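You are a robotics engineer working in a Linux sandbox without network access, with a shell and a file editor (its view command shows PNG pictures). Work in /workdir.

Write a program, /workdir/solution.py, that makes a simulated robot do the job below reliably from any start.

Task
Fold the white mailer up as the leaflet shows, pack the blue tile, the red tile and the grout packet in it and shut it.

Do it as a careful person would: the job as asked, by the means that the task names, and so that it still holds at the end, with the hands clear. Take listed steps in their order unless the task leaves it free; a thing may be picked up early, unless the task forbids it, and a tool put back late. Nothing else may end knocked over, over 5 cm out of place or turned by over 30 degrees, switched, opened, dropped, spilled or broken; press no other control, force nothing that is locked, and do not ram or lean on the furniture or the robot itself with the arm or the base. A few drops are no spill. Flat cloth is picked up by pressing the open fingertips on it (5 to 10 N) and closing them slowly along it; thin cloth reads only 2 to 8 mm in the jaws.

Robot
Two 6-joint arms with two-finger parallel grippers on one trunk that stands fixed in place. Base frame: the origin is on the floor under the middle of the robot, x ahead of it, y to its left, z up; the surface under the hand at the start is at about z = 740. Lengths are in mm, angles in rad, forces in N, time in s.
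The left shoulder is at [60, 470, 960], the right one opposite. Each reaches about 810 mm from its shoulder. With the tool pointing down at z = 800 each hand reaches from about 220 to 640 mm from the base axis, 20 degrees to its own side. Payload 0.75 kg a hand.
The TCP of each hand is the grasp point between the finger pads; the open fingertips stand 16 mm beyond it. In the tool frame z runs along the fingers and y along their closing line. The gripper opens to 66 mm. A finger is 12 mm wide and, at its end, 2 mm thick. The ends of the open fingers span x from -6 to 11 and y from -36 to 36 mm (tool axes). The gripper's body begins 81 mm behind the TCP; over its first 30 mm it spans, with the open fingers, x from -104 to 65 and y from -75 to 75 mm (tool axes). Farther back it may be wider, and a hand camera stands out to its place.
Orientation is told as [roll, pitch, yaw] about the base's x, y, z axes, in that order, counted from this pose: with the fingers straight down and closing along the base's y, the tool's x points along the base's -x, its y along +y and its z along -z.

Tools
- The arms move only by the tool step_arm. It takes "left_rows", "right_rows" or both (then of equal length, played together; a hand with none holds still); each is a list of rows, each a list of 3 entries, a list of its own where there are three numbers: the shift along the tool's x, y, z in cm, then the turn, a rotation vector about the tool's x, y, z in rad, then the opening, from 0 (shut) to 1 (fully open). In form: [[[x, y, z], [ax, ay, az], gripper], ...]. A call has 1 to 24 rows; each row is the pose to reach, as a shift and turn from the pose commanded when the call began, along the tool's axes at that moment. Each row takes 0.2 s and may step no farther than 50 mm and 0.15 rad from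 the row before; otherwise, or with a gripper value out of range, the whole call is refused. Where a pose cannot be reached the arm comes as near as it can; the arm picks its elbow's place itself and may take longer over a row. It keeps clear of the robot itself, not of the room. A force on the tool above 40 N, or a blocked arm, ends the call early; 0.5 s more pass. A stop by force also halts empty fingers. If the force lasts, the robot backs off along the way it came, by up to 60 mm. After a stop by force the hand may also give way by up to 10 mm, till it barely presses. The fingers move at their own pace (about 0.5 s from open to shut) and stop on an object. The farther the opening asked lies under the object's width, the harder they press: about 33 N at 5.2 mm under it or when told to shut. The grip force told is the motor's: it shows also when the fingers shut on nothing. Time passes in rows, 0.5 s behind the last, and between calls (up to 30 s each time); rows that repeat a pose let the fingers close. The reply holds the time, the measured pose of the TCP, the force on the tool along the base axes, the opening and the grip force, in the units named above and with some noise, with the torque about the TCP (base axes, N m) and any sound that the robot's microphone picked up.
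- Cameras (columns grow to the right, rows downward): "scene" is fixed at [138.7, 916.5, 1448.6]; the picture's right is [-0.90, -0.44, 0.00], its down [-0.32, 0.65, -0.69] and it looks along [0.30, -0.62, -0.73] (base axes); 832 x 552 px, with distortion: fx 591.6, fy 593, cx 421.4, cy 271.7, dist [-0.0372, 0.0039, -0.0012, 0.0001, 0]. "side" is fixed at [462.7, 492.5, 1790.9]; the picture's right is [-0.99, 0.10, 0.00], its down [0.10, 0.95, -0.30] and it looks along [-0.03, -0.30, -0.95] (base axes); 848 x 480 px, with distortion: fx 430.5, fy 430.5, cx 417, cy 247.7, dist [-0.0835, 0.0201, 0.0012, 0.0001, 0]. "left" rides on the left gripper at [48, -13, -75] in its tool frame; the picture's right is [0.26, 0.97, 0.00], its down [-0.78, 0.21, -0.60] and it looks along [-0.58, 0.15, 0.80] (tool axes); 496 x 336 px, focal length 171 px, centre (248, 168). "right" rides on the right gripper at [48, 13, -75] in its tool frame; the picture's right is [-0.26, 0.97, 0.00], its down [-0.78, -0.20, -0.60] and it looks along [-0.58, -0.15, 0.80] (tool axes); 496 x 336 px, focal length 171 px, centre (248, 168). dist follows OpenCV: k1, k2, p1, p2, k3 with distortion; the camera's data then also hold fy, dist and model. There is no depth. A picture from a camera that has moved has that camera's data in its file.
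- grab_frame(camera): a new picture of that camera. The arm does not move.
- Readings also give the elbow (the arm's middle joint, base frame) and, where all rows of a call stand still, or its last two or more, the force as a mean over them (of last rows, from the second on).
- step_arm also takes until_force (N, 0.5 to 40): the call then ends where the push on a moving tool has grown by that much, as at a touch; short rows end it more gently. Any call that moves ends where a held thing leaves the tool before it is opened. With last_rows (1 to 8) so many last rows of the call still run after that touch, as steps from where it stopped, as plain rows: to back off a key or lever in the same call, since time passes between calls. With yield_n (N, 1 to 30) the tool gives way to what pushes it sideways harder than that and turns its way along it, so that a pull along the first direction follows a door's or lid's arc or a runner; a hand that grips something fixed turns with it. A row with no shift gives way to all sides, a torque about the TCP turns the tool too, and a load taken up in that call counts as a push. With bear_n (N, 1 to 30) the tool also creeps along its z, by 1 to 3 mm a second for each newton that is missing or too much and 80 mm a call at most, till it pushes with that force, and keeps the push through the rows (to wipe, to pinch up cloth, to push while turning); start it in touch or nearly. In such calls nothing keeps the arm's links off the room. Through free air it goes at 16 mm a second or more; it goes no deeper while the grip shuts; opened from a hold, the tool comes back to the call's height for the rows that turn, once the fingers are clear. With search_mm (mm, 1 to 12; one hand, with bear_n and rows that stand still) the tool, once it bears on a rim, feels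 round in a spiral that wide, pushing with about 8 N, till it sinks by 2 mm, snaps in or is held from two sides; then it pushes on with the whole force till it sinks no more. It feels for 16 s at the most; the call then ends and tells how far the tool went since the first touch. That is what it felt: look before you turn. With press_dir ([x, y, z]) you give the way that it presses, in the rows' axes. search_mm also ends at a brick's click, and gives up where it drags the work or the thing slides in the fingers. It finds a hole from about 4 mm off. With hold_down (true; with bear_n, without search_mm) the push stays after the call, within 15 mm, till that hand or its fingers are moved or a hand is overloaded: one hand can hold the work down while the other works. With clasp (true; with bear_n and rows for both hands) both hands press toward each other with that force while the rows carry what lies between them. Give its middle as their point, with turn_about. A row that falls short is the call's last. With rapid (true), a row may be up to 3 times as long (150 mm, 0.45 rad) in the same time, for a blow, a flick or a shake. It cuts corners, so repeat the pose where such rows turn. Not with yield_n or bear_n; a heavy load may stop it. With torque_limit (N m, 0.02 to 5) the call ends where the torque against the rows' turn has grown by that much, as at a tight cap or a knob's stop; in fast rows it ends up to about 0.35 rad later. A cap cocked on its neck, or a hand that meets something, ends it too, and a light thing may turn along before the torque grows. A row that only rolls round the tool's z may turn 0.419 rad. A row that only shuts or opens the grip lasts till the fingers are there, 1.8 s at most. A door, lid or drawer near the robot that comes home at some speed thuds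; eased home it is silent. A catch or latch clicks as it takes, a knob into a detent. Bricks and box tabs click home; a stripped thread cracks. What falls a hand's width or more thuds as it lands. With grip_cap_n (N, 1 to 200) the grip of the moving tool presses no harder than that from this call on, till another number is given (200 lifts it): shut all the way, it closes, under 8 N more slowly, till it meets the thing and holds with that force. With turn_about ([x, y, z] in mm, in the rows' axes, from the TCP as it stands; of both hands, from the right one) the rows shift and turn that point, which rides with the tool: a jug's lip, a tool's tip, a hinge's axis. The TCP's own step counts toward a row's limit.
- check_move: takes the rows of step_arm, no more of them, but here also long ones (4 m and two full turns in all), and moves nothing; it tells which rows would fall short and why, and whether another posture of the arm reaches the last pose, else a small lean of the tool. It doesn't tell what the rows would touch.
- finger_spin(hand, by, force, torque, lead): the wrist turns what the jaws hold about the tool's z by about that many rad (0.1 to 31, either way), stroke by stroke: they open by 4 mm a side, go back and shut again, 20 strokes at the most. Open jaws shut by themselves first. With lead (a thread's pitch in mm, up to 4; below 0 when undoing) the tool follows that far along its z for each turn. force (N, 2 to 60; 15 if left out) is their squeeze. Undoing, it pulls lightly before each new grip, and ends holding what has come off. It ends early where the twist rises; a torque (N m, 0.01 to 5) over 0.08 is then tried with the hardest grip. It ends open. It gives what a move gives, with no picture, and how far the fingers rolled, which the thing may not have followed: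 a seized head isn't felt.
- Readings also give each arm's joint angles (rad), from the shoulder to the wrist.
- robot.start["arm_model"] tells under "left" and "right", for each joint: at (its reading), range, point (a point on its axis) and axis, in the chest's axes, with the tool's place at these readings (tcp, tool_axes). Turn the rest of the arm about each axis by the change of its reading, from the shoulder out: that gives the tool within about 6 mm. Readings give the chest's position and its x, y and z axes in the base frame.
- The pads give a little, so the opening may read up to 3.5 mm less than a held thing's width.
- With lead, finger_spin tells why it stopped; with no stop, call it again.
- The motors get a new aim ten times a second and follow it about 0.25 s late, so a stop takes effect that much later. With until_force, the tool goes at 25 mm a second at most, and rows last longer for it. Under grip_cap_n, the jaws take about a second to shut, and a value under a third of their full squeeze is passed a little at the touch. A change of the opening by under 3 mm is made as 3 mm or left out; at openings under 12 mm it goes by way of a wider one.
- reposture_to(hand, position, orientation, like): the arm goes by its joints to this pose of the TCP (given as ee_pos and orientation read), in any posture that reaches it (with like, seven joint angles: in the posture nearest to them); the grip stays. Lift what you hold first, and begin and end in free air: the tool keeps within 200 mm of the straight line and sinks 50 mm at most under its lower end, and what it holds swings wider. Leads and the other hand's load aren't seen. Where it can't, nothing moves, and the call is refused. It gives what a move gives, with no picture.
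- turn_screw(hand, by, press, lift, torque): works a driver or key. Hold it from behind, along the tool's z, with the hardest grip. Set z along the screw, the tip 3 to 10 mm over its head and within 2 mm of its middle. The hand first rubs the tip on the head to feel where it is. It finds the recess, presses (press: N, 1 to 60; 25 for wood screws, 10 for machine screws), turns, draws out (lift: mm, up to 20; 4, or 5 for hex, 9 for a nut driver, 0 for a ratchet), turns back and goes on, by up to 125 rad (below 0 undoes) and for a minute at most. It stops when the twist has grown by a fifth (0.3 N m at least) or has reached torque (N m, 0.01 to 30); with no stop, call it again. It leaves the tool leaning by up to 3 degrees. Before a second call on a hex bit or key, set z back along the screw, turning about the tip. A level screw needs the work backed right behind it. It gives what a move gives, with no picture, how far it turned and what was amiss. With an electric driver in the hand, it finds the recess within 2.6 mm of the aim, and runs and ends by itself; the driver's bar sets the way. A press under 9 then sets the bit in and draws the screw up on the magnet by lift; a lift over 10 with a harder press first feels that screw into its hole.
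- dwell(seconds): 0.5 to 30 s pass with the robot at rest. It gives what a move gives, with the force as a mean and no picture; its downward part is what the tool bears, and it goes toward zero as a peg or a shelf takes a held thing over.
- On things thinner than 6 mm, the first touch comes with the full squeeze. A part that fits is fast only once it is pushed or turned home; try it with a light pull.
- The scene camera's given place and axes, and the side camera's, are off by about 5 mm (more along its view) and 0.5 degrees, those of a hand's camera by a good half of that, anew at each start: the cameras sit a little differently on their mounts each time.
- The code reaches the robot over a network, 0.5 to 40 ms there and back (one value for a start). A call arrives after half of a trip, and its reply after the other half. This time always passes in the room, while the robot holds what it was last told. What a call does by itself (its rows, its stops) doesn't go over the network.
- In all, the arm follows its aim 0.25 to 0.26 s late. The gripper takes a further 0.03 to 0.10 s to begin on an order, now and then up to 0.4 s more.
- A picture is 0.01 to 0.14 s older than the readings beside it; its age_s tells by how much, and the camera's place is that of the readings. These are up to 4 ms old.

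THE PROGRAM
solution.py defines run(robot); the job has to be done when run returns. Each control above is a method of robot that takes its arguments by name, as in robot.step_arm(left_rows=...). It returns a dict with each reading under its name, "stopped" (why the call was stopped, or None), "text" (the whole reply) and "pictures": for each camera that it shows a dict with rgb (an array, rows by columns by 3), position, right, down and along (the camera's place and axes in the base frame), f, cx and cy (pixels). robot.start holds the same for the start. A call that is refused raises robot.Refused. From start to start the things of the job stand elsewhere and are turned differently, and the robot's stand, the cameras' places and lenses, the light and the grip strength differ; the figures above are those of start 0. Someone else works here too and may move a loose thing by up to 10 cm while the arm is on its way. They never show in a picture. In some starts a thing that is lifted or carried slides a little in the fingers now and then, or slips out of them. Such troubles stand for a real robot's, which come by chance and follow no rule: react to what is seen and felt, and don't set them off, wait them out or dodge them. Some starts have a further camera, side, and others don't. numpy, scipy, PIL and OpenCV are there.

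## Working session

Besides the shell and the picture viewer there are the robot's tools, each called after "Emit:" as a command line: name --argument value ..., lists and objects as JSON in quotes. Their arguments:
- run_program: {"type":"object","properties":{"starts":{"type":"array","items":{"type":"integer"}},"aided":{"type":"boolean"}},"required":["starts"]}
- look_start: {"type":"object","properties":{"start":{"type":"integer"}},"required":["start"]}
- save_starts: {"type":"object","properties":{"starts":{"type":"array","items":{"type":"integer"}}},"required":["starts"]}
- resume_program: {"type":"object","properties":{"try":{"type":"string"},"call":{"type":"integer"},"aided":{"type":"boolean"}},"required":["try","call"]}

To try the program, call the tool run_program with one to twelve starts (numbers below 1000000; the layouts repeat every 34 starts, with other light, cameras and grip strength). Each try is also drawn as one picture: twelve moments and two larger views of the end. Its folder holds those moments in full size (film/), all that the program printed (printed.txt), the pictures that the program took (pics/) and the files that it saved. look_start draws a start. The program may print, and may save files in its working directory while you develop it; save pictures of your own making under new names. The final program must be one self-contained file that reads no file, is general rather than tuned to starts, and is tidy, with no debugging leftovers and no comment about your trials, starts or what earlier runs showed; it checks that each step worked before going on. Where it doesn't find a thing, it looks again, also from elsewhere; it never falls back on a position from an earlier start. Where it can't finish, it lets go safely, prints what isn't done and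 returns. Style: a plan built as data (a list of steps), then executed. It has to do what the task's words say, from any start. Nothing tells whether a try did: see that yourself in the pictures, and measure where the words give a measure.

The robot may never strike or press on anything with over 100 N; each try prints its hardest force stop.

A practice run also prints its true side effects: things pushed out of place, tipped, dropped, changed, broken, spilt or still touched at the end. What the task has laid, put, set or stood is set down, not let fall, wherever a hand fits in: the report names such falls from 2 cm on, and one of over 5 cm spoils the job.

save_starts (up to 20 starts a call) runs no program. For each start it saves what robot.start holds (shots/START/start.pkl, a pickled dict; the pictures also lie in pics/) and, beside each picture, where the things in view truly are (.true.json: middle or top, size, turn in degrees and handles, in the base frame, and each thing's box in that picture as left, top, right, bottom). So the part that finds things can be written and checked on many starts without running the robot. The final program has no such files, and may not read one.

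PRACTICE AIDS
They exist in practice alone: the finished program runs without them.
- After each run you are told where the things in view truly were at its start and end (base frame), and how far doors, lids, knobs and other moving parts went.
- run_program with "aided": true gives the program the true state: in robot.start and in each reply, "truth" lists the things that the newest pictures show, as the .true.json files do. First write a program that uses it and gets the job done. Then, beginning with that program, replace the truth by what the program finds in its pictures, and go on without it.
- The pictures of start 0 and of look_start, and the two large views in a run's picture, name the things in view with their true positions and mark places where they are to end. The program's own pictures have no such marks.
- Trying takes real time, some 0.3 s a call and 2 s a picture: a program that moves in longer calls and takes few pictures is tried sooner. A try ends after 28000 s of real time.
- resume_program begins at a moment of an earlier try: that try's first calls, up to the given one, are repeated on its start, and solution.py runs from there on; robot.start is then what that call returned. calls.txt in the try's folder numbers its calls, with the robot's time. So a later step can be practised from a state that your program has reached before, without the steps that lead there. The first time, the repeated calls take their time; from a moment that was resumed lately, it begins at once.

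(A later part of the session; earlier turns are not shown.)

```bash
cd /workdir; cat dev/plan.py
```

```text
from core import *
from itertools import product

U, V, W = np.eye(3)
EAR_LENGTH, INNER_HINGE, INNER_EDGE = 57.2, 168.7, 235.0
FINGER_END = 2.3


SHUT_FINGERS = np.concatenate([np.linspace(*finger_cuts(0, side)[0:3:2], 20).reshape(-1, 3) for side in (1, -1)])


def drawn_back(tool, distance):
    return tool @ pose(None, [0, 0, -distance])


def compass(bearing):
    return np.array([np.cos(bearing * DEG), np.sin(bearing * DEG), 0])


def slant(angle, towards):
    """The direction that leans from straight down towards another by so many degrees."""
    return np.sin(angle * DEG) * np.asarray(towards) - np.cos(angle * DEG) * W


def steps(first, last, size):
    return np.linspace(first, last, int(np.ceil(abs(last - first) / size)) + 1)


def between(keys, size):
    """Key rows of numbers with further rows between them, no number changing by more than size."""
    keys = np.array(keys, float)
    return np.concatenate([keys[:1]] + [np.linspace(a, b, int(np.abs(b - a).max() / size) + 2)[1:]
                                        for a, b in zip(keys, keys[1:])])


def curled(side, outer, top):
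    """The angles of one side's three creases, from its outer wall's and the two upper ones' together."""
    return {side + " outer": outer, side + " rim": top / 2, side + " inner": top / 2}


def side_panels(side):
    return [name for name in NAMES if side in name and "wing" not in name] + ["floor"]


def pad(opening, side=1):
    """The inner edge of one fingertip."""
    return TIP + [0, side * opening / 2, 0]


class Job:
    def __init__(self, rig):
        self.rig, self.belief = rig, rig.belief

    def at(self, position, pointing, closing, point=TIP):
        return hand_pose(self.belief.base(), position, pointing, np.asarray(closing, float), point)

    def local(self, name, **angles):
        """A panel's frame in the mailer's, with some creases at other angles."""
        return unfold(np.eye(4), {**self.belief.angles(), **angles})[name]

    def against(self, name, angles, spot, pointing, closing, clear=0.0):
        """The pose in which the shut fingers, their tips at a spot of a panel, touch its outer face."""
        frame = self.belief.base() @ self.local(name, **angles)
        tool = self.at(place(self.local(name, **angles), [*spot, 0]), pointing, closing)
        skin = place(inverse(frame) @ tool, SHUT_FINGERS)
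        depth = skin[panel_at(skin[:, :2]) == NAMES.index(name), 2].max()
        return pose(None, -frame[:3, 2] * (depth + CARD / 2 + clear)) @ tool

    def obstacles(self, angles=None, without=()):
        return card_cloud(unfold(self.belief.base(), {**self.belief.angles(), **(angles or {})}), without)

    def roomiest(self, hand, options, path, opening, without=(), shared=None, enough=20.0):
        """The option whose path (poses, each with the creases' angles then) keeps farthest from all else."""
        other, clouds, best = self.rig.cloud(OTHER[hand]), None, (0.0, None)
        for option in options:
            poses, angles = zip(*path(option))
            clouds = clouds or [np.r_[self.obstacles(a, without), other[:0 if shared and k >= shared else None]]
                                for k, a in enumerate(angles)]
            rows = next(self.rig.postures(hand, list(poses)), None)
            if rows is None:
                self.weighed(hand, option, None, opening, poses)
            else:
                room = min(self.rig.gap(hand, q, opening, cloud) for q, cloud in zip(rows, clouds))
                self.weighed(hand, option, rows, opening, clouds)
                best = max(best, (room, option), key=lambda pair: pair[0])
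                if room >= enough:
                    break
        self.chosen(best)
        if best[1] is None:
            raise Failure(f"the {hand} hand has no room to work")
        return best[1]

    def weighed(self, *a):
        pass

    def approach(self, hand, options, path, opening, without=(), shared=None):
        """Picks the roomiest option, takes the hand to the start of its path and looks from there."""
        option = self.roomiest(hand, options, path, opening, without, shared)
        poses = [tool for tool, _ in path(option)]
        self.go(hand, poses[0], opening, 2, poses[1:])
        self.look(hand)
        return option

    def chosen(self, best):
        pass

    def go(self, hand, target, opening=None, rest=0, then=()):
        self.rig.travel(hand, target, opening, self.obstacles(), rest, then)

    def back_off(self, hand, distance, lift=0, opening=None):
        self.rig.move(hand, pose(None, [0, 0, lift]) @ self.rig.aimed(hand) @ pose(None, [0, 0, -distance]), opening, 15)

    def look(self, *cameras):
        pass

    def hold_blank(self):
        """Pins the blank's right end to the table with the right hand."""
        def tool(height):
            return self.at([205, 0, height], slant(52, -U), -V, [7.8, 0, 16])

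        self.go("right", tool(40), OPEN, 2, [tool(0)])
        self.rig.move("right", tool(1), speed=8)
        self.rig.move("right", tool(1), push=[0, 0, -8])
        self.rig.move("right", tool(1), push=[0, 0, -18])

    def lying(self, *more):
        return [name for name, frame in self.belief.panels().items() if frame[2, 2] > 0.9] + list(more)

    def tip_flap(self, name, radius, spots, most):
        """Stands one fingertip on a flat flap's crease, nips its edge with the other and tips it up."""
        rig, hinge = self.rig, PANELS[name][1][0]
        s, span, level = np.sign(hinge), min(radius, 61), -1.3
        last = most if radius > span else 0.6 * most

        def tool(way, angle, height=0.0, roll=0.0):
            v, spin = way
            lift = turn(-s * angle * DEG * V)
            return self.at([hinge, v, height] + lift @ [s * radius, 0, 0], slant(angle + level + roll, s * U),
                           spin * s * U, pad(span, spin))

        def feel(roll, finger):
            rig.move("left", tool(way, 0, -1.5 + max(roll, 0), roll), push=-4 * W, rest=1)
            return place(rig.tool("left"), pad(OPEN, finger * way[1]))[2]

        way = self.approach("left", product(spots, (1, -1)), lambda way: [
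            (tool(way, *key), {}) for key in ((0, 45), (0, 0), (most, 0))], OPEN, self.lying())
        rig.move("left", [tool(way, 0, 10, -2), tool(way, 0, 0, -2)], speed=6)
        table, card = feel(-2, 1), feel(2, -1)
        level = -np.clip(card - table - 0.1, 0.3, 2.7) / OPEN / DEG
        self.note(f"felt {table:.2f} {card:.2f}")
        rig.move("left", tool(way, 0, -1.2), push=-4 * W)
        rig.move("left", tool(way, 0, -1.2), span - 3, push=-4 * W)
        self.note("nipped %.2f %.2f" % tuple(place(rig.tool("left"), pad(rig.arms["left"].width, finger * way[1]))[2] for finger in (1, -1)))
        with suppress(Slip):
            rig.move("left", [tool(way, a, -1.2) for a in np.r_[steps(0, most, 5), steps(most, last, 5)[1:]]],
                     span - 9, push=-4 * W, grip_cap_n=8, carrying=True)
        self.note("tipped", cam="left")
        rig.move("left", pose(None, 45 * W) @ rig.aimed("left"), OPEN, 15, grip_cap_n=200)
        self.belief.expect(name, 0.55 * (most - 8))
        self.look("left")
        if self.belief.angles()[name] < 4:
            raise Failure(f"the {name} did not come up")

    def swing_flap(self, name, length, spots, most, stay=False, tilt=12):
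        """Puts one finger behind a flap's raised edge and swings it over; unless it is to stay, lets it spring back."""
        rig, gap, first = self.rig, 40, self.belief.angles()[name]
        hinge, axis = (np.r_[v, 0] for v in PANELS[name][1:3])
        out, rest = unit(hinge), 0.55 * (most - 8)

        def tool(way, angle, clear=0.0, height=0.0):
            spot, spin, lean = way
            lie = turn(max(angle, 84 - tilt) * DEG * axis) @ out
            bite = np.interp(angle, [60, 90], [min(length * np.sin(first * DEG) - 1.7, 12), 12])
            tip = place(self.local(name, **{name: angle}), hinge + length * out + spot * abs(axis) - CARD / 2 * W) \
                + (clear - np.interp(angle, [25, 70], [3, 0])) * out + height * W - bite * lie
            return self.at(tip, turn(lean * DEG * np.interp(angle, [30, 60], [0, 1]) * abs(out)) @ slant(tilt, -out),
                           spin * out, pad(gap, spin))

        way = self.approach("left", product(spots, (1, -1), (0, 20)), lambda way: [(tool(way, first, 9, 40), {})] + [
            (tool(way, angle), {name: angle}) for angle in steps(first, most, 30)], gap, self.lying(name))
        first = self.belief.angles()[name]
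        rig.move("left", [tool(way, first, 9)] + [tool(way, angle) for angle in steps(first, 48, 6)], speed=8)
        rig.move("left", [tool(way, angle) for angle in steps(48, most, 8)])
        self.note("most")
        self.belief.expect(name, most if stay else rest)
        if stay:
            tip = place(inverse(self.belief.base()) @ rig.aimed("left"), pad(gap, way[1]))
            for opening in (14, 0):
                rig.move("left", self.at(tip, slant(6, out), way[1] * out, pad(opening, way[1])), opening, 8, rest=1)
            self.note("gripped", cam="left")
        else:
            rig.move("left", [tool(way, angle) for angle in steps(most, rest - 6, 8)]
                     + [tool(way, rest - 6, 8), tool(way, rest - 6, 8, 35)], speed=15)
        self.look("left")
        if self.belief.angles()[name] < rest / 2:
            raise Failure(f"the {name} did not come up")

    def fold_ear(self, side, end):
        ear, spots = f"{side} {end} ear", ENDS[end] * np.array([88, 78, 100])
        self.tip_flap(ear, EAR_LENGTH, spots, 40)
        self.swing_flap(ear, EAR_LENGTH, spots, 146)

    def on_ears(self, way, raised=0.0, height=0.0, inward=0.0):
        """The pose and opening in which a hand's fingers lie across the right ears' top edges."""
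        tilt, skew = way
        upright = {"front": 90, "back": 90}
        front, back = (place(self.local(f"right {end} ear", **upright), [117, e * 125.9, 0]) for end, e in ENDS.items())
        depths, s = np.array([14 + skew, 14]), np.sign(tilt)
        touches = np.c_[7.8 + 0.2 * depths, [0, 0], 16 - depths]
        span = np.sqrt(dot(back - front, back - front) - dot(*[touches[1] - touches[0]] * 2))
        opening = span - (1.2 + 0.27 * depths).sum()
        touches[:, 1] = (opening / 2 + 1.2 + 0.27 * depths) * [s, -s]
        inside = hand_pose(np.eye(4), touches[0], touches[1] - touches[0], W, np.zeros(3))
        lift = turn(raised * DEG * U)
        return self.at(front + [-inward, 0, height], lift @ (back - front), lift @ slant(tilt, -U), np.zeros(3)) @ inverse(inside), min(opening, OPEN)

    def hold_front(self):
        rig = self.rig
        up = {"front": 90, "back": 90}
        self.hold = way = self.roomiest("right", product((62, 55), (10, 18, 3)), lambda way: [
            (self.on_ears(way, 22, 30)[0], {}), (self.on_ears(way, 22)[0], up), (self.on_ears(way)[0], up)], 62, ["right front ear", "right back ear"])
        self.back_off("right", 10, 15)
        self.go("right", *self.on_ears(way, 22, 30), 2, [self.on_ears(way)[0]])
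        self.look("right")
        rig.move("right", [self.on_ears(way, 22)], speed=6)
        self.note("touch", "right")
        rig.move("right", [self.on_ears(way, 22)], push=[0, 0, -8])
        self.note("pressed", "right", "right")
        rig.grip("left", 24)
        self.back_off("left", 40)
        self.look("left")

    def raise_wall(self, end, most):
        rig, e, ear = self.rig, ENDS[end], f"left {end} ear"
        first, free = self.belief.angles()[end], self.belief.angles()[ear]
        rest = 0.55 * (most - 8)

        def tool(way, wall, flap, out=0):
            bias, spin = way
            frame = self.local(ear, **{end: wall, ear: flap})
            pointing = frame[:3, :3] @ compass(-e * ((first + most) / 2 + bias))
            return self.at(place(frame, [-127, e * 108, 0]), pointing, spin * frame[:3, 2], TIP + [0, 0, out])

        keys = [(first, free), (most, free), (rest, free)] if most < 85 else [(first, free), (first + 25, 95), (most, 95)]
        way = self.approach("left", product((0, -7, 7, -14, 14, -22), (1, -1)), lambda way: [(tool(way, first, free, 40), {})] + [
            (tool(way, *key), {end: key[0], ear: key[1]}) for key in between(keys, 15)], 24, [ear])
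        keys[0] = self.belief.angles()[end], self.belief.angles()[ear]
        rig.move("left", tool(way, *keys[0]), speed=10)
        rig.grip("left", 0)
        rig.move("left", [tool(way, *key) for key in between(keys, 5)])
        self.note("most", cam="right")
        self.belief.expect(end, keys[-1][0])
        if most < 85:
            rig.grip("left", 24)
            self.back_off("left", 40)
            self.look("left", "right")

    def hold_back(self):
        rig = self.rig
        rig.move("right", [self.on_ears(self.hold, a) for a in steps(22, 0, 3)], push=[0, 0, -8])
        rig.move("right", [self.on_ears(self.hold)], push=[0, 0, -16])
        self.note("both", "right", "right")
        rig.move("right", [self.on_ears(self.hold, inward=12)], speed=4, push=[0, 0, -16])
        self.note("in", "right", "right")
        rig.grip("left", 20)
        self.back_off("left", 40)
        self.look("left", "scene")

    def lay_lid_back(self):
        rig, first, most = self.rig, self.belief.angles()["lid"], -85

        def tool(way, angle, clear=0):
            u, closing, tilt = way
            return self.at(place(self.local("lid", lid=angle), [u, 225, 2 + clear]),
                           slant(np.interp(angle, [-60, 0], [15, tilt]), V), compass(closing))

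        way = self.approach("left", product((-30,), (180, 0, 90, 270), (42, 55)), lambda way: [(tool(way, first, 15), {})] + [
            (tool(way, a), {"lid": a}) for a in steps(first, most, 30)], 0, ["lid"])
        rig.move("left", [tool(way, a) for a in np.r_[steps(first, most, 6), steps(most, 0.4 * most, 5)]])
        self.belief.expect("lid", 0.53 * most)
        self.back_off("left", 40)
        self.look("left", "scene")

    def side_angles(self, side):
        angles = self.belief.angles()
        return angles[side + " outer"], angles[side + " rim"] + angles[side + " inner"]

    def expect_side(self, side, outer, top):
        for name, angle in (("outer", outer), ("rim", top / 2), ("inner", top / 2)):
            self.belief.expect(f"{side} {name}", angle)

    def on_side(self, side, way, outer, top, opening=0.0, tilt=None):
        """The pose and opening with the lower fingertip on the outer face of a side's inner wall."""
        (spin, u, v, yaw, _), s = way, SIDES[side]
        tilt = 90 - outer - top if tilt is None else tilt
        lie = turn(-s * (90 - tilt) * DEG * V)
        beneath = CARD / 2 + FINGER_END * max(np.sin((outer + top + tilt - 180) * DEG), 0)
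        tip = place(self.local(side + " inner", **curled(side, outer, top)), [s * u, v, -beneath])
        return self.at(tip, lie @ (compass(yaw) * [-s, 1, 1]), spin * lie[:, 2], pad(max(opening, CARD), -spin)), opening

    def under_side(self, side, way, u, w, opening):
        """The pose with the lower fingertip at a place beside or under a side's edge."""
        tool = self.on_side(side, way, 0, 90 - way[-1])[0]
        return pose(None, place(self.belief.base(), [SIDES[side] * u, way[2], w]) - place(tool, pad(opening, -way[0]))) @ tool

    def reach_side(self, side, options, keys, opening):
        return self.approach(side, options, lambda way: [
            (self.under_side(side, way, *spot, opening), {}) for spot in ((255, 25), (240, 3))] + [
            (self.on_side(side, way, *key)[0], curled(side, *key[:2])) for key in keys(way)], opening, side_panels(side))

    def grip_side(self, side, way, outer, opening):
        """With a finger under a side's edge, lifts it a little and grips its inner wall by the faces."""
        rig, top = self.rig, 90 - way[-1] - outer
        rig.move(side, [self.under_side(side, way, 215, 10, opening), self.on_side(side, way, outer, top, opening)], speed=8)
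        self.note("under", side, side)
        rig.move(side, [self.on_side(side, way, outer, top, narrower) for narrower in steps(opening, 14, 10)]
                 + [(self.on_side(side, way, outer, top)[0], 14)])
        rig.grip(side, 0)
        self.note("grip", side, side)
        self.expect_side(side, outer, top)

    def crease_left_side(self):
        rig = self.rig
        self.tip_flap("left inner", INNER_EDGE - INNER_HINGE, (0, -10), 30)
        keys = [(12, 28), (28, 12), (108, 24), (53, 8)]
        way = self.reach_side("left", product((1, -1), (205,), (0,), (0, 15), (50,)), lambda _: between(keys, 25), 40)
        rig.move("left", self.under_side("left", way, 245, 3.3, 40), speed=8, rest=1)
        rig.settle("left")
        rig.move("left", self.under_side("left", way, 230, 3.3, 40), speed=5)
        self.grip_side("left", way, keys[0][0], 40)
        rig.move("left", [self.on_side("left", way, *key) for key in between(keys, 6)])
        rig.grip("left", 24)
        self.back_off("left", 45)
        self.expect_side("left", *keys[-1])
        self.look("left", "scene")

    def astride(self, side, way, outer, top, tilt, spare=0.0, clear=0.0):
        """The pose and opening with one fingertip on a side's inner wall and the other behind its outer wall."""
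        (spin, v, lean), s = way, SIDES[side]
        frame = self.local(side + " inner", **curled(side, outer, top))
        lie = max(outer + top, 114 - tilt) * DEG
        tip = place(frame, [s * INNER_EDGE, v, -CARD / 2 - clear]) - 22 * np.array([s * np.cos(lie), 0, np.sin(lie)])
        thick = FINGER_END * (outer + top < 180 - tilt)
        opening = np.clip(spare + (HALF_LENGTH + np.interp(top, [150, 170], [3.5, CARD / 2]) - s * tip[0]) / np.cos(tilt * DEG) - thick, 0, OPEN)
        return self.at(tip, turn(lean * DEG * U) @ slant(tilt, -s * U), spin * U,
                       pad(opening + 2 * thick, -s * spin)), opening

    def squeeze(self, side, way, keys):
        """Rolls a side's inner wall down and squeezes it against the outer one, till its tabs are home."""
        rig = self.rig
        rig.move("left", [self.astride(side, way, *key) for key in between(keys, 8)])
        self.note("rolled", cam="left")
        rig.move("left", [self.astride(side, way, 90, *key)[0] for key in ((166, -6), (169, -2), (174, 3), (180, 6))], 0, rest=2)
        self.note("squeezed", cam="left")
        if not 3.5 < rig.arms["left"].width < 8:
            raise Failure(f"the {side} side is not rolled in")
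        upright = self.astride(side, way, 90, 180, -2)[0]
        upright[:3, 3] += place(rig.tool("left"), TIP) - place(upright, TIP)
        rig.move("left", upright, 0)
        rig.move("left", pose(None, -7 * W) @ upright, 0, 3, rest=2, push=-15 * W, grip_cap_n=8)
        clicked = "click" in rig.heard
        self.note(f"seated {clicked}", cam="left")
        rig.move("left", rig.tool("left"), 0)
        rig.grip("left", 30, grip_cap_n=200)
        self.expect_side(side, 90, 180)

    def roll_left_side(self):
        first = self.side_angles("left")
        keys = [(*first, 50), (70, 24, 46), (88, 50, 45), (90, 90, 27), (90, 135, 6), (90, 163, -6)]
        way = self.approach("left", product((1, -1), (0, -15), (0, 12, 24)), lambda way: [
            (self.astride("left", way, *keys[0], clear=20)[0], {})] + [
            (self.astride("left", way, *key)[0], curled("left", *key[:2])) for key in keys], 0, side_panels("left"))
        self.rig.move("left", [self.astride("left", way, *keys[0])], speed=10)
        self.squeeze("left", way, keys)

    def leave_ears(self):
        rig = self.rig
        for push in (8, 4, 0):
            rig.move("right", rig.aimed("right"), push=-push * W)
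        rig.move("right", pose(None, 8 * W) @ rig.aimed("right"), speed=2)
        self.back_off("right", 10, 20)
        self.back_off("right", 60, 25)
        self.look("right", "left", "scene")

    def swing_keys(self, way):
        tilt = way[-1]
        return [(10, 10, OPEN, tilt), (50, 8, OPEN, tilt), (74, 12, OPEN, tilt), (88, 42, OPEN, tilt),
                (90, 66, 40, tilt), (90, 148 - tilt, 0, tilt)]

    def take_right_side(self):
        """Tips the box by its left wall, for the right hand to get a finger under the right side."""
        rig = self.rig
        self.hold = way = self.reach_side("right", product((1, -1), (192,), (-36,), (15, 0), (50, 56, 62)),
                                          self.swing_keys, OPEN)
        rig.grip("left", 0)
        level, base = rig.aimed("left"), self.belief.base()
        rig.move("left", nudge([0, 0, 0, *(-10 * DEG * base[:3, 1])], place(base, [-HALF_LENGTH, 0, 0])) @ level, speed=3)
        self.note("tilted", "left", "right")
        rig.move("right", [self.under_side("right", way, *spot, OPEN) for spot in ((248, 6), (224, 6), (196, 12))], speed=10)
        rig.move("left", level, speed=3)
        rig.grip("left", 30)
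        self.back_off("left", 70)
        self.expect_side("right", 10, 16)
        self.look("left", "right")

    def raise_right_side(self):
        """Drags the right ears in with the left hand while the right one swings the outer wall up past them."""
        rig = self.rig
        way = self.approach("left", product((-55, -48), (10, 18, 3)), lambda way: [
            (self.on_ears(way, 0, *key)[0], {}) for key in ((30, 0), (0, 0), (0, 16))], 62, side_panels("right"))
        rig.move("left", [self.on_ears(way)], speed=8)
        rig.move("left", [self.on_ears(way)], push=-10 * W)
        rig.move("left", [self.on_ears(way, inward=16)], speed=4, push=-10 * W)
        self.note("ears", "left", "left")
        keys = self.swing_keys(self.hold)[:2] + [(80, 8, OPEN, self.hold[-1]), (40, 4, OPEN, self.hold[-1])]
        for a, b in zip(keys, keys[1:]):
            rig.move("right", [self.on_side("right", self.hold, *key) for key in between([a, b], 8)])
            self.note(str(b), "right", "left")
        self.expect_side("right", *keys[-1][:2])
        rig.move("left", [self.on_ears(way, 0, 35, 16)], speed=12)
        self.look("left", "right")

    def swing_right_side(self):
        """Pins the floor with the left hand while the right one swings the right side up and over."""
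        rig = self.rig

        def tool(way, w):
            spin, v = way
            return self.at([-48, v, w], -W, spin * V)

        way = self.approach("left", product((-1, 1), (-12, -22)), lambda way: [
            (tool(way, w), curled("right", 90, top)) for w, top in ((90, 0), (2, 60), (2, 90))], 0, ["floor"])
        rig.move("left", tool(way, 2), speed=20)
        rig.move("left", tool(way, 2), push=-7 * W)
        self.note("pinned", "left", "left")
        keys = self.swing_keys(self.hold)[1:]
        rig.move("right", [self.on_side("right", self.hold, *key) for key in between(keys, 8)])
        self.note("over", "right", "left")
        self.expect_side("right", *keys[-1][:2])
        self.back_off("left", 85)
        self.look("left", "right")

    def roll_right_side(self):
        rig = self.rig
        outer, top = self.side_angles("right")
        keys = [(outer, top + 10, -36, 20), (outer, top + 12, 14, 20), (90, 118, 14, 0), (90, 135, 6, 0), (90, 163, -6, 0)]
        way = self.approach("left", product((-1, 1), (18, 10, 26), (12, 0, 24)), lambda way: [
            (self.astride("right", way, *keys[0], 28)[0], {})] + [
            (self.astride("right", way, *key)[0], {}) for key in keys], OPEN, side_panels("right"), 2)
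        rig.move("left", [self.astride("right", way, *keys[0])], speed=8)
        self.note("taken", "left", "left")
        self.back_off("right", 0, 8)
        self.back_off("right", 190)
        rig.move("left", [self.astride("right", way, *key) for key in between(keys[:2], 7)])
        self.note("astride", "left", "left")
        keys = keys[1:]
        self.squeeze("right", way, keys)
        self.back_off("left", 80)
        self.look("left", "scene")

    def note(self, tag):
        pass
```

```bash
cd /workdir; sed -n 1,430p dev/core.py
```

```text
"""Folds a roll-end mailer from its flat blank, packs it and shuts it."""

import re
from contextlib import suppress
from itertools import product

import cv2
import numpy as np
from scipy.spatial.transform import Rotation

DEG = np.pi / 180
TABLE = 740.0

# ---------------------------------------------------------------- geometry


def turn(vector):
    return cv2.Rodrigues(np.array(vector, float))[0]


def turn_of(rotation):
    return Rotation.from_matrix(rotation).as_rotvec()


def about_y(angle):
    return turn([0, angle, 0])


def about_z(angle):
    return turn([0, 0, angle])


def pose(rotation=None, position=(0, 0, 0)):
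    frame = np.eye(4)
    if rotation is not None:
        frame[:3, :3] = rotation
    frame[:3, 3] = position
    return frame


def inverse(frame):
    return pose(frame[:3, :3].T, -frame[:3, :3].T @ frame[:3, 3])


def place(frame, points):
    return np.asarray(points, float) @ frame[:3, :3].T + frame[:3, 3]


def nudge(twist, centre):
    """The motion that turns about a centre by twist[3:] and shifts it by twist[:3]."""
    rotation = turn(twist[3:])
    return pose(rotation, np.add(twist[:3], centre) - rotation @ centre)


def unit(vectors):
    vectors = np.asarray(vectors, float)
    return vectors / np.maximum(np.linalg.norm(vectors, axis=-1, keepdims=True), 1e-9)


def dot(a, b):
    return (a * b).sum(-1)


def blend(a, b, share, point):
    """A pose between two others, with one point of the tool on a straight line."""
    rotation = a[:3, :3] @ turn(share * turn_of(a[:3, :3].T @ b[:3, :3]))
    return pose(rotation, (1 - share) * place(a, point) + share * place(b, point) - rotation @ point)


# -------------------------------------------------------------------- arms

DOWN = np.diag([-1.0, 1.0, -1.0])
TIP = np.array([3.0, 0.0, 16.0])
OPEN = 66.0
OTHER = {"left": "right", "right": "left"}
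UPPER_ARM, ELBOW_SET, FOREARM, HAND = 305.85, 0.19595, 300.0, 199.74
LOWER = np.array([-3.054, -1.815, 0.035, -3.054, -1.832, -3.054])
UPPER = np.array([3.054, 1.221, 3.106, 3.054, 2.199, 3.054])
STIFFNESS = np.array([80.0, 265.0, 227.0, 78.0, 37.0, 10.4])
# Spread of an arm's errors: its foot, its joints' zeros, their give, the tool's seat.
ARM_SPREAD = np.r_[[4] * 3, [0.5 * DEG] * 3, np.array([0.7, 0.7, 1, 2.5, 2.5, 2.5]) * DEG,
                   [0.2] * 6, [0.7] * 3, [0.7 * DEG] * 3]
# Cuts through a finger: z, least x, greatest x and the outer face's y.
FINGER = [(16, -1.8, 7.8, 2.3), (-10, -11.6, 13, 13.6), (-34, -20.6, 17.5, 23), (-44, -24.3, 24, 26),
          (-50, -25, 26, 27.2), (-56, -23.5, 24, 27.2), (-59, -19.6, 18.6, 27.2), (-81, -19.6, 18.6, 27.2)]
FINGER_EDGES = [((-2.92, 0.32, 12.95), (-24.67, 6.47, -45)), ((8.21, 3.44, 13.92), (13.04, 13.79, -10)),
                ((0.1, 0, 16), (5.9, 0, 16)), ((-19.48, 8, -61), (-19.48, 8, -72))]


# Boxes that hold the rest of the hand: centre and half size.
BODY = np.array([((-8, 0, -96), (32, 80, 17)), ((-8, 0, -160), (36, 42, 55)), ((-75, 0, -115), (40, 26, 30)),
                 ((42, 0, -84), (26, 28, 16))], float)
CUBE = np.array([(x, y, z) for x in (-1, 1) for y in (-1, 1) for z in (-1, 1)])
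STAND_FRONT, STAND_TOP = 175.0, 840.0


def hand_boxes(opening):
    """Centres and half sizes of boxes that hold the hand and its finger on the +y side."""
    levels = np.array([16, 10, 2, -8, -20, -34, -50, -81])
    z, least, most, outer = np.array(FINGER[4::-1]).T
    low = np.c_[np.interp(levels[1:], z, least), np.full(7, opening / 2), levels[1:]]
    high = np.c_[np.interp(levels[1:], z, most), opening / 2 + np.interp(levels[1:], z, outer), levels[:-1]]
    return np.r_[(low + high) / 2, BODY[:, 0]], np.r_[(high - low) / 2, BODY[:, 1]]


def finger_cuts(opening, side):
    return [np.array([(x, side * (opening / 2 + y), z) for x in (least, most)
                      for y in (0.106 * (16 - max(z, -60)), outer)]) for z, least, most, outer in FINGER]


class Arm:
    """Kinematics of one arm, and a model of how its soft joints fall short."""

    def __init__(self, name, start):
        self.name = name
        self.shoulder = np.round(start["chest position"]) + start["arm_model"][name]["point"][1]
        self.read(start)
        self.mount = inverse(self.forward(self.q)) @ camera_pose(start["pictures"][name])
        self.aim = self.q.copy()
        self.command = self.forward(self.q)
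        self.heading = np.zeros(6)
        self.trim = np.zeros(6)
        self.opening = self.width

    def read(self, reply):
        rotation = Rotation.from_euler("xyz", reply[self.name + "_orientation"]).as_matrix() @ DOWN
        self.reading = [float(angle) for angle in reply[self.name + "_joint angles"]]
        joints = np.delete(self.reading, 2)
        joints[[0, 3, 5]] *= SIDES[self.name]
        self.q = self.solve(pose(rotation, reply[self.name + "_ee_pos"]), joints)
        self.width = reply[self.name + "_gripper_width"]

    def links(self, q):
        """The tool's pose, and a point on and the direction of each joint's axis."""
        waist = about_z(q[0])
        elbow = self.shoulder + waist @ about_y(q[1] + ELBOW_SET)[:, 2] * UPPER_ARM
        forearm = waist @ about_y(q[1] + q[2])
        wrist = elbow + forearm[:, 2] * FOREARM
        rolled = forearm @ about_z(q[3])
        tool = rolled @ about_y(q[4]) @ about_z(q[5])
        return (pose(tool, wrist + tool[:, 2] * HAND),
                np.array([self.shoulder, self.shoulder, elbow, wrist, wrist, wrist]),
                np.array([waist[:, 2], waist[:, 1], waist[:, 1], forearm[:, 2], rolled[:, 1], tool[:, 2]]))

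    def forward(self, q):
        return self.links(q)[0]

    def solve(self, tool, near):
        """Joint angles for a pose, with the wrist turned the way nearest to the given angles."""
        x, y, z = place(tool, [0, 0, -HAND]) - self.shoulder
        reach = np.clip(np.sqrt(x * x + y * y + z * z), 20, UPPER_ARM + FOREARM - 1e-3)
        lift = np.arccos((UPPER_ARM ** 2 + reach ** 2 - FOREARM ** 2) / (2 * UPPER_ARM * reach))
        bend = np.arccos((reach ** 2 - UPPER_ARM ** 2 - FOREARM ** 2) / (2 * UPPER_ARM * FOREARM))
        arm = [np.arctan2(y, x), np.arctan2(np.hypot(x, y), z) - lift - ELBOW_SET, bend + ELBOW_SET]
        w = (about_z(arm[0]) @ about_y(arm[1] + arm[2])).T @ tool[:3, :3]
        options = [np.array(arm + [np.arctan2(s * w[1, 2], s * w[0, 2]), s * np.arccos(np.clip(w[2, 2], -1, 1)),
                                   np.arctan2(s * w[2, 1], -s * w[2, 0])]) for s in (1, -1)]
        return min(options, key=lambda q: np.abs(q - near).sum())

    def jacobian(self, q, point=TIP):
        tool, points, axes = self.links(q)
        return np.vstack([np.cross(axes, place(tool, point) - points).T, axes.T])

    def droop(self, q):
        """How far the arm's weight would turn each joint against its stiffness."""
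        tool, points, axes = self.links(q)
        torque = np.zeros(6)
        for mass, centre, joints in ((0.79, 0.25 * points[1] + 0.75 * points[2], 2),
                                     (0.73, 0.38 * points[2] + 0.62 * points[3], 3),
                                     (0.71, place(tool, [-10, 0, -90]), 6)):
            lever = centre - points
            torque[:joints] += 9.81e-3 * mass * (axes[:, 1] * lever[:, 0] - axes[:, 0] * lever[:, 1])[:joints]
        return torque / STIFFNESS

    def shortfall(self, q, heading):
        """Command minus reading, for joints that last moved the given ways."""
        droop = self.droop(q)
        friction = np.array([0.0008, 0.001 + 0.48 * abs(droop[1]), 0.0065, 0.0025, 0.0025, 0.002])
        return heading * friction - droop * [0, 0.75, 0.5, 0.68, 0.2, 0.6]

    def true_pose(self, q, errors):
        tool = self.forward(q + errors[6:12] + errors[12:18] * self.droop(q))
        return nudge(errors[:6], self.shoulder) @ tool @ nudge(errors[18:], TIP)

    def error_jacobian(self, q):
        """How each of the arm's errors shifts and turns the fingertips."""
        tool = self.forward(q)
        joints = self.jacobian(q)
        foot = np.eye(6)
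        foot[:3, 3:] = np.cross(np.eye(3), place(tool, TIP) - self.shoulder).T
        return np.hstack([foot, joints, joints * self.droop(q), np.kron(np.eye(2), tool[:3, :3])])

    def joints_for(self, tool, errors, near):
        q = self.solve(inverse(nudge(errors[:6], self.shoulder)) @ tool @ inverse(nudge(errors[18:], TIP)), near)
        return q - errors[6:12] - errors[12:18] * self.droop(q)

    def follow(self, tool, errors, last):
        """The next joint angles of a move; a nearly straight wrist leans off rather than spin the forearm."""
        q = self.joints_for(tool, errors, last)
        most = 40 * abs(np.sin(q[4])) ** 3
        if abs(q[3] - last[3]) > most:
            q = np.r_[last[:3], np.clip(q[3], last[3] - most, last[3] + most), last[4:]]
            weights = np.array([1, 1, 1, 10, 10, 10])
            for _ in range(4):
                here = self.true_pose(q, errors)
                miss = np.r_[place(tool, TIP) - place(here, TIP), turn_of(tool[:3, :3] @ here[:3, :3].T)]
                q += np.linalg.lstsq(self.jacobian(q) * np.outer(weights, [1, 1, 1, 0, 1, 1]), miss * weights, None)[0]
        return q


# ---------------------------------------------------------------- pictures


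def camera_pose(picture):
    u, _, v = np.linalg.svd(np.c_[picture["right"], picture["down"], picture["along"]])
    return pose(u @ v, picture["position"])


def project(picture, camera, points):
    local = (np.asarray(points, float) - camera[:3, 3]) @ camera[:3, :3]
    depth = np.maximum(local[..., 2], 1e-3)
    x, y = local[..., 0] / depth, local[..., 1] / depth
    if "dist" in picture:
        k1, k2, p1, p2, k3 = picture["dist"]
        r = np.minimum(x * x + y * y, 2.5)
        x, y = x * k + 2 * p1 * x * y + p2 * (r + 2 * x * x), y * k + p1 * (r + 2 * y * y) + 2 * p2 * x * y
    pixels = np.stack([picture["cx"] + picture["f"] * x, picture["cy"] + picture.get("fy", picture["f"]) * y], -1)
    return np.clip(pixels - 0.5, -2e4, 2e4)


def in_frame(picture, pixels, margin=3):
    size = np.array(picture["rgb"].shape[1::-1])
    return ((pixels > margin) & (pixels < size - 1 - margin)).all(-1)


def lookup(image, pixels):
    pixels = pixels.astype(np.float32)
    return cv2.remap(image, pixels[..., 0], pixels[..., 1], cv2.INTER_LINEAR, borderMode=cv2.BORDER_REPLICATE)


def hull_mask(picture, camera, solids, grow):
    """The pixels that a set of convex solids cover."""
    mask = np.zeros(picture["rgb"].shape[:2], np.uint8)
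    for corners in solids:
        if ((corners - camera[:3, 3]) @ camera[:3, 2]).min() > 1:
            cv2.fillConvexPoly(mask, cv2.convexHull(project(picture, camera, corners).round().astype(np.int32)), 1)
    return cv2.dilate(mask, cv2.getStructuringElement(cv2.MORPH_ELLIPSE, (2 * grow + 1,) * 2)) > 0


FALLING, STEP, GROOVE = range(3)


def edge_strength(grey, pixels, normals, kinds, reach):
    """Offsets along each normal, and how much the picture there looks like that kind of edge."""
    offsets = np.arange(-reach - 2, reach + 2.01, 0.5)
    along = normals[:, None, ::-1] * [-1.5, 1.5]
    across = pixels[:, None] + offsets[:, None] * normals[:, None]
    profile = sum(lookup(grey, across + k * along) for k in (-1, 0, 1)) / 600
    fall = profile[:, 2:-6] - profile[:, 6:-2]
    groove = np.minimum(profile[:, :-8], profile[:, 8:]) - profile[:, 4:-4]
    return offsets[4:-4], np.choose(kinds[:, None], [fall, np.abs(fall), groove])


def edge_candidates(grey, pixels, normals, kinds, reach):
    """For each point the offsets of the three likeliest edges, and their weights."""
    offsets, strength = edge_strength(grey, pixels, normals, kinds, reach)
    before, here, after = strength[:, :-2], strength[:, 1:-1], strength[:, 2:]
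    peak = (here >= before) & (here > after)
    fine = 0.25 * (before - after) / np.minimum(before - 2 * here + after, -1e-6)
    least = np.where(kinds == FALLING, 0.05, 0.02)[:, None]
    weight = peak * np.clip((here - least) / (2.5 * least), 0, 1) * np.where(kinds == FALLING, 1, 0.6)[:, None]
    best = np.argsort(-weight - 1e-3 * here, 1)[:, :3]
    return np.take_along_axis(offsets[1:-1] + fine * peak, best, 1), np.take_along_axis(weight, best, 1)


def robust_step(jacobian, offsets, weights, information, pull, reach):
    """One round of fitting to edge candidates under a Gaussian prior."""
    step = np.zeros(len(pull))
    rows = np.arange(len(offsets))
    for scale in np.geomspace(0.8 * reach, max(reach / 5, 0.8), 6):
        miss = offsets - (jacobian @ step)[:, None]
        fit = weights / (1 + (miss / scale) ** 2) ** 2
        best = fit.argmax(1)
        weight = fit[rows, best] / (1.5 * scale) ** 2
        normal = jacobian.T @ (jacobian * weight[:, None]) + information
        step = np.linalg.solve(normal, jacobian.T @ (weight * offsets[rows, best]) + pull)
    return step, normal, (np.abs(miss[rows, best]) < 1.3) & (weights[rows, best] > 0)


def seat_camera(mount, pictures, opening):
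    """Where a hand's camera truly sits, from the fingers' edges in its pictures."""
    picture = pictures[0]
    grey = np.mean([p["rgb"].mean(2) for p in pictures], 0).astype(np.float32)
    ends = np.array([(np.add(edge, [0, opening / 2, 0]) * [1, side, 1]) for edge in FINGER_EDGES for side in (1, -1)])
    points = np.concatenate([np.linspace(a, b, 12) for a, b in ends])
    tangents = np.repeat(unit(ends[:, 1] - ends[:, 0]), 12, 0)
    information = np.diag(1 / np.r_[[4.0] * 3, [0.5 * DEG] * 3] ** 2)

    def edges(camera):
        pixels = project(picture, camera, points)
        return pixels, unit(project(picture, camera, points + tangents) - pixels)[:, ::-1] * [1, -1]

    def refine(twist):
        for reach in (12, 8, 6, 4, 3, 2):
            camera = nudge(twist, mount[:3, 3]) @ mount
            pixels, normals = edges(camera)
            offsets, weights = edge_candidates(grey, pixels, normals, np.full(len(points), STEP), reach)
            slope = np.stack([dot(project(picture, camera, points + 0.1 * e) - pixels, normals) * 10
                              for e in np.eye(3)], 1)
            step, _, good = robust_step(-np.c_[slope, np.cross(points - camera[:3, 3], slope)], offsets,
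                                        weights * in_frame(picture, pixels)[:, None], information,
                                        -information @ twist, reach)
            twist = twist + step
        strength = edge_strength(grey, pixels, normals, np.full(len(points), STEP), 0.5)[1].max(1)
        return (good * np.minimum(strength, 0.2)).sum(), twist

    guesses = [np.array([x, y, z, 0, 0, 0.0]) for x in (-3, 0, 3) for y in (-3, 0, 3) for z in (-3, 0, 3)]
    return nudge(max(map(refine, guesses), key=lambda fit: fit[0])[1], mount[:3, 3]) @ mount


# ------------------------------------------------------------------ mailer
# The mailer's frame: u along the floor to the right, v towards the lid, w up from the table.

CARD = 1.6
HALF_LENGTH, HALF_WIDTH, HEIGHT = 95.75, 61.0, 68.0
EAR_HINGE, WING_HINGE, LID_LENGTH = 93.4, 87.5, 119.2
SIDES = {"right": 1, "left": -1}
ENDS = {"front": -1, "back": 1}


def cut_blank():
    """Each panel's parent, a point on its crease, the crease's direction and its outline."""
    def mirrored(outline, u, v=1):
        return [(u * a, v * b) for a, b in outline]

    def whole(half):
        return half + mirrored(half, -1)[::-1]

    panels = {
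        "floor": (None, None, None, whole([(95.75, -61), (95.75, 61)])),
        "front": ("floor", (0, -61), (-1, 0), whole([(93.4, -61), (93.4, -129), (10.5, -129), (8.5, -122.8),
                                                     (3.5, -119)])),
        "back": ("floor", (0, 61), (1, 0), whole([(93.4, 61), (93.4, 129)])),
        "lid": ("back", (0, 129), (1, 0), whole([(87.5, 129), (87.5, 248.2)])),
        "tuck": ("lid", (0, 248.2), (1, 0), whole([(83.7, 248.2), (83.7, 289), (80.8, 300), (72.5, 308.8),
                                                   (61, 312)]))}
    outer = [(95.75, -61.7), (163.8, -61.7), (163.8, 61.7), (95.75, 61.7)]
    rim = [(163.8, -59.3), (168.7, -59.2), (168.7, 59.2), (163.8, 59.3)]
    inner = [(168.7, -59.2), (235, -55.8), (235, -44.5), (236.6, -43), (236.6, -22), (235, -20.5)]
    inner += mirrored(inner, 1, -1)[::-1]
    wing = [(87.5, 131.5), (96, 131.8), (107, 135.5), (116, 141.5), (126, 150.5), (138, 166.5), (147.6, 182),
            (147.6, 223), (87.5, 244.3)]
    ear = [(93.4, 63), (147, 63.3), (150.6, 68), (150.6, 111.7), (125, 125.3), (93.4, 127.5)]
    for side, s in SIDES.items():
        for name, parent, outline in (("outer", "floor", outer), ("rim", side + " outer", rim),
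                                      ("inner", side + " rim", inner), ("wing", "lid", wing),
                                      ("front ear", "front", mirrored(ear, 1, -1)), ("back ear", "back", ear)):
            panels[f"{side} {name}"] = (parent, (s * outline[0][0], 0), (0, -s), mirrored(outline, s))
    return panels


PANELS = cut_blank()
NAMES = list(PANELS)
CREASES = NAMES[1:]


def lineage(name):
    return [] if name == "floor" else [name] + lineage(PANELS[name][0])


CARRIED_BY = np.array([[crease in lineage(name) for crease in CREASES] for name in NAMES])


def draw_blank():
    chart = np.zeros((1000, 1000), np.uint8)
    for index, name in enumerate(NAMES):
        cv2.fillPoly(chart, [np.round(np.add(PANELS[name][3], [250, 150]) * 32).astype(np.int32)], index + 1, shift=4)
    return chart.astype(np.int8) - 1


CHART = draw_blank()


def panel_at(points):
    """Which panel lies at these points of the flat blank (-1 for none)."""
    cells = np.clip(np.round((points + [250, 150]) * 2), 0, 999).astype(int)
    return CHART[cells[..., 1], cells[..., 0]]


CUT, FOLD, SLOT, SLOT_END = range(4)


def mark_blank():
    """Points along the blank's edges: their panel, place, tangent, outward direction and sort."""
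    marks = []
    for index, name in enumerate(NAMES):
        outline = np.array(PANELS[name][3], float)
        sense = np.sign(cv2.contourArea(outline.astype(np.float32), True))
        for a, b in zip(outline, np.roll(outline, -1, 0)):
            count = int(np.linalg.norm(b - a) / 4.95)
            tangent = unit(b - a)
            outward = sense * tangent[::-1] * [1, -1]
            for k in range(count):
                point = a + (k + 0.5) / count * (b - a)
                beyond = panel_at(point + 2.2 * outward)
                neighbour = NAMES[beyond] if beyond >= 0 else ""
                if not neighbour or PANELS[neighbour][0] != name:
                    marks.append((index, *point, 0, *tangent, 0, *outward, 0,
                                  FOLD if neighbour == PANELS[name][0] else CUT))
    for u in (-91.2, 91.2):
        for s in (-1, 1):
            marks += [(0, u, s * v, 0, 0, 1, 0, 1, 0, 0, SLOT) for v in (23, 28, 33, 38, 42)]
            marks += [(0, u, s * v, 0, 1, 0, 0, 0, s * k, 0, SLOT_END) for v, k in ((19.7, 1), (45, -1))]
    marks = np.array(marks)
    return marks[:, 0].astype(int), marks[:, 1:4], marks[:, 4:7], marks[:, 7:10], marks[:, 10].astype(int)


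MARK_PANEL, MARK_POINT, MARK_TANGENT, MARK_OUTWARD, MARK_SORT = mark_blank()


def unfold(base, angles):
    """Each panel's frame (which carries the flat blank's coordinates) for crease angles in degrees."""
    frames = {"floor": base @ pose(None, [0, 0, CARD / 2])}
    for name in CREASES:
        parent, pivot, axis, _ = PANELS[name]
        angle = angles.get(name, 0) * DEG
        frames[name] = frames[parent] @ nudge([0, 0, 0, axis[0] * angle, axis[1] * angle, 0], [*pivot, 0])
    return frames
```

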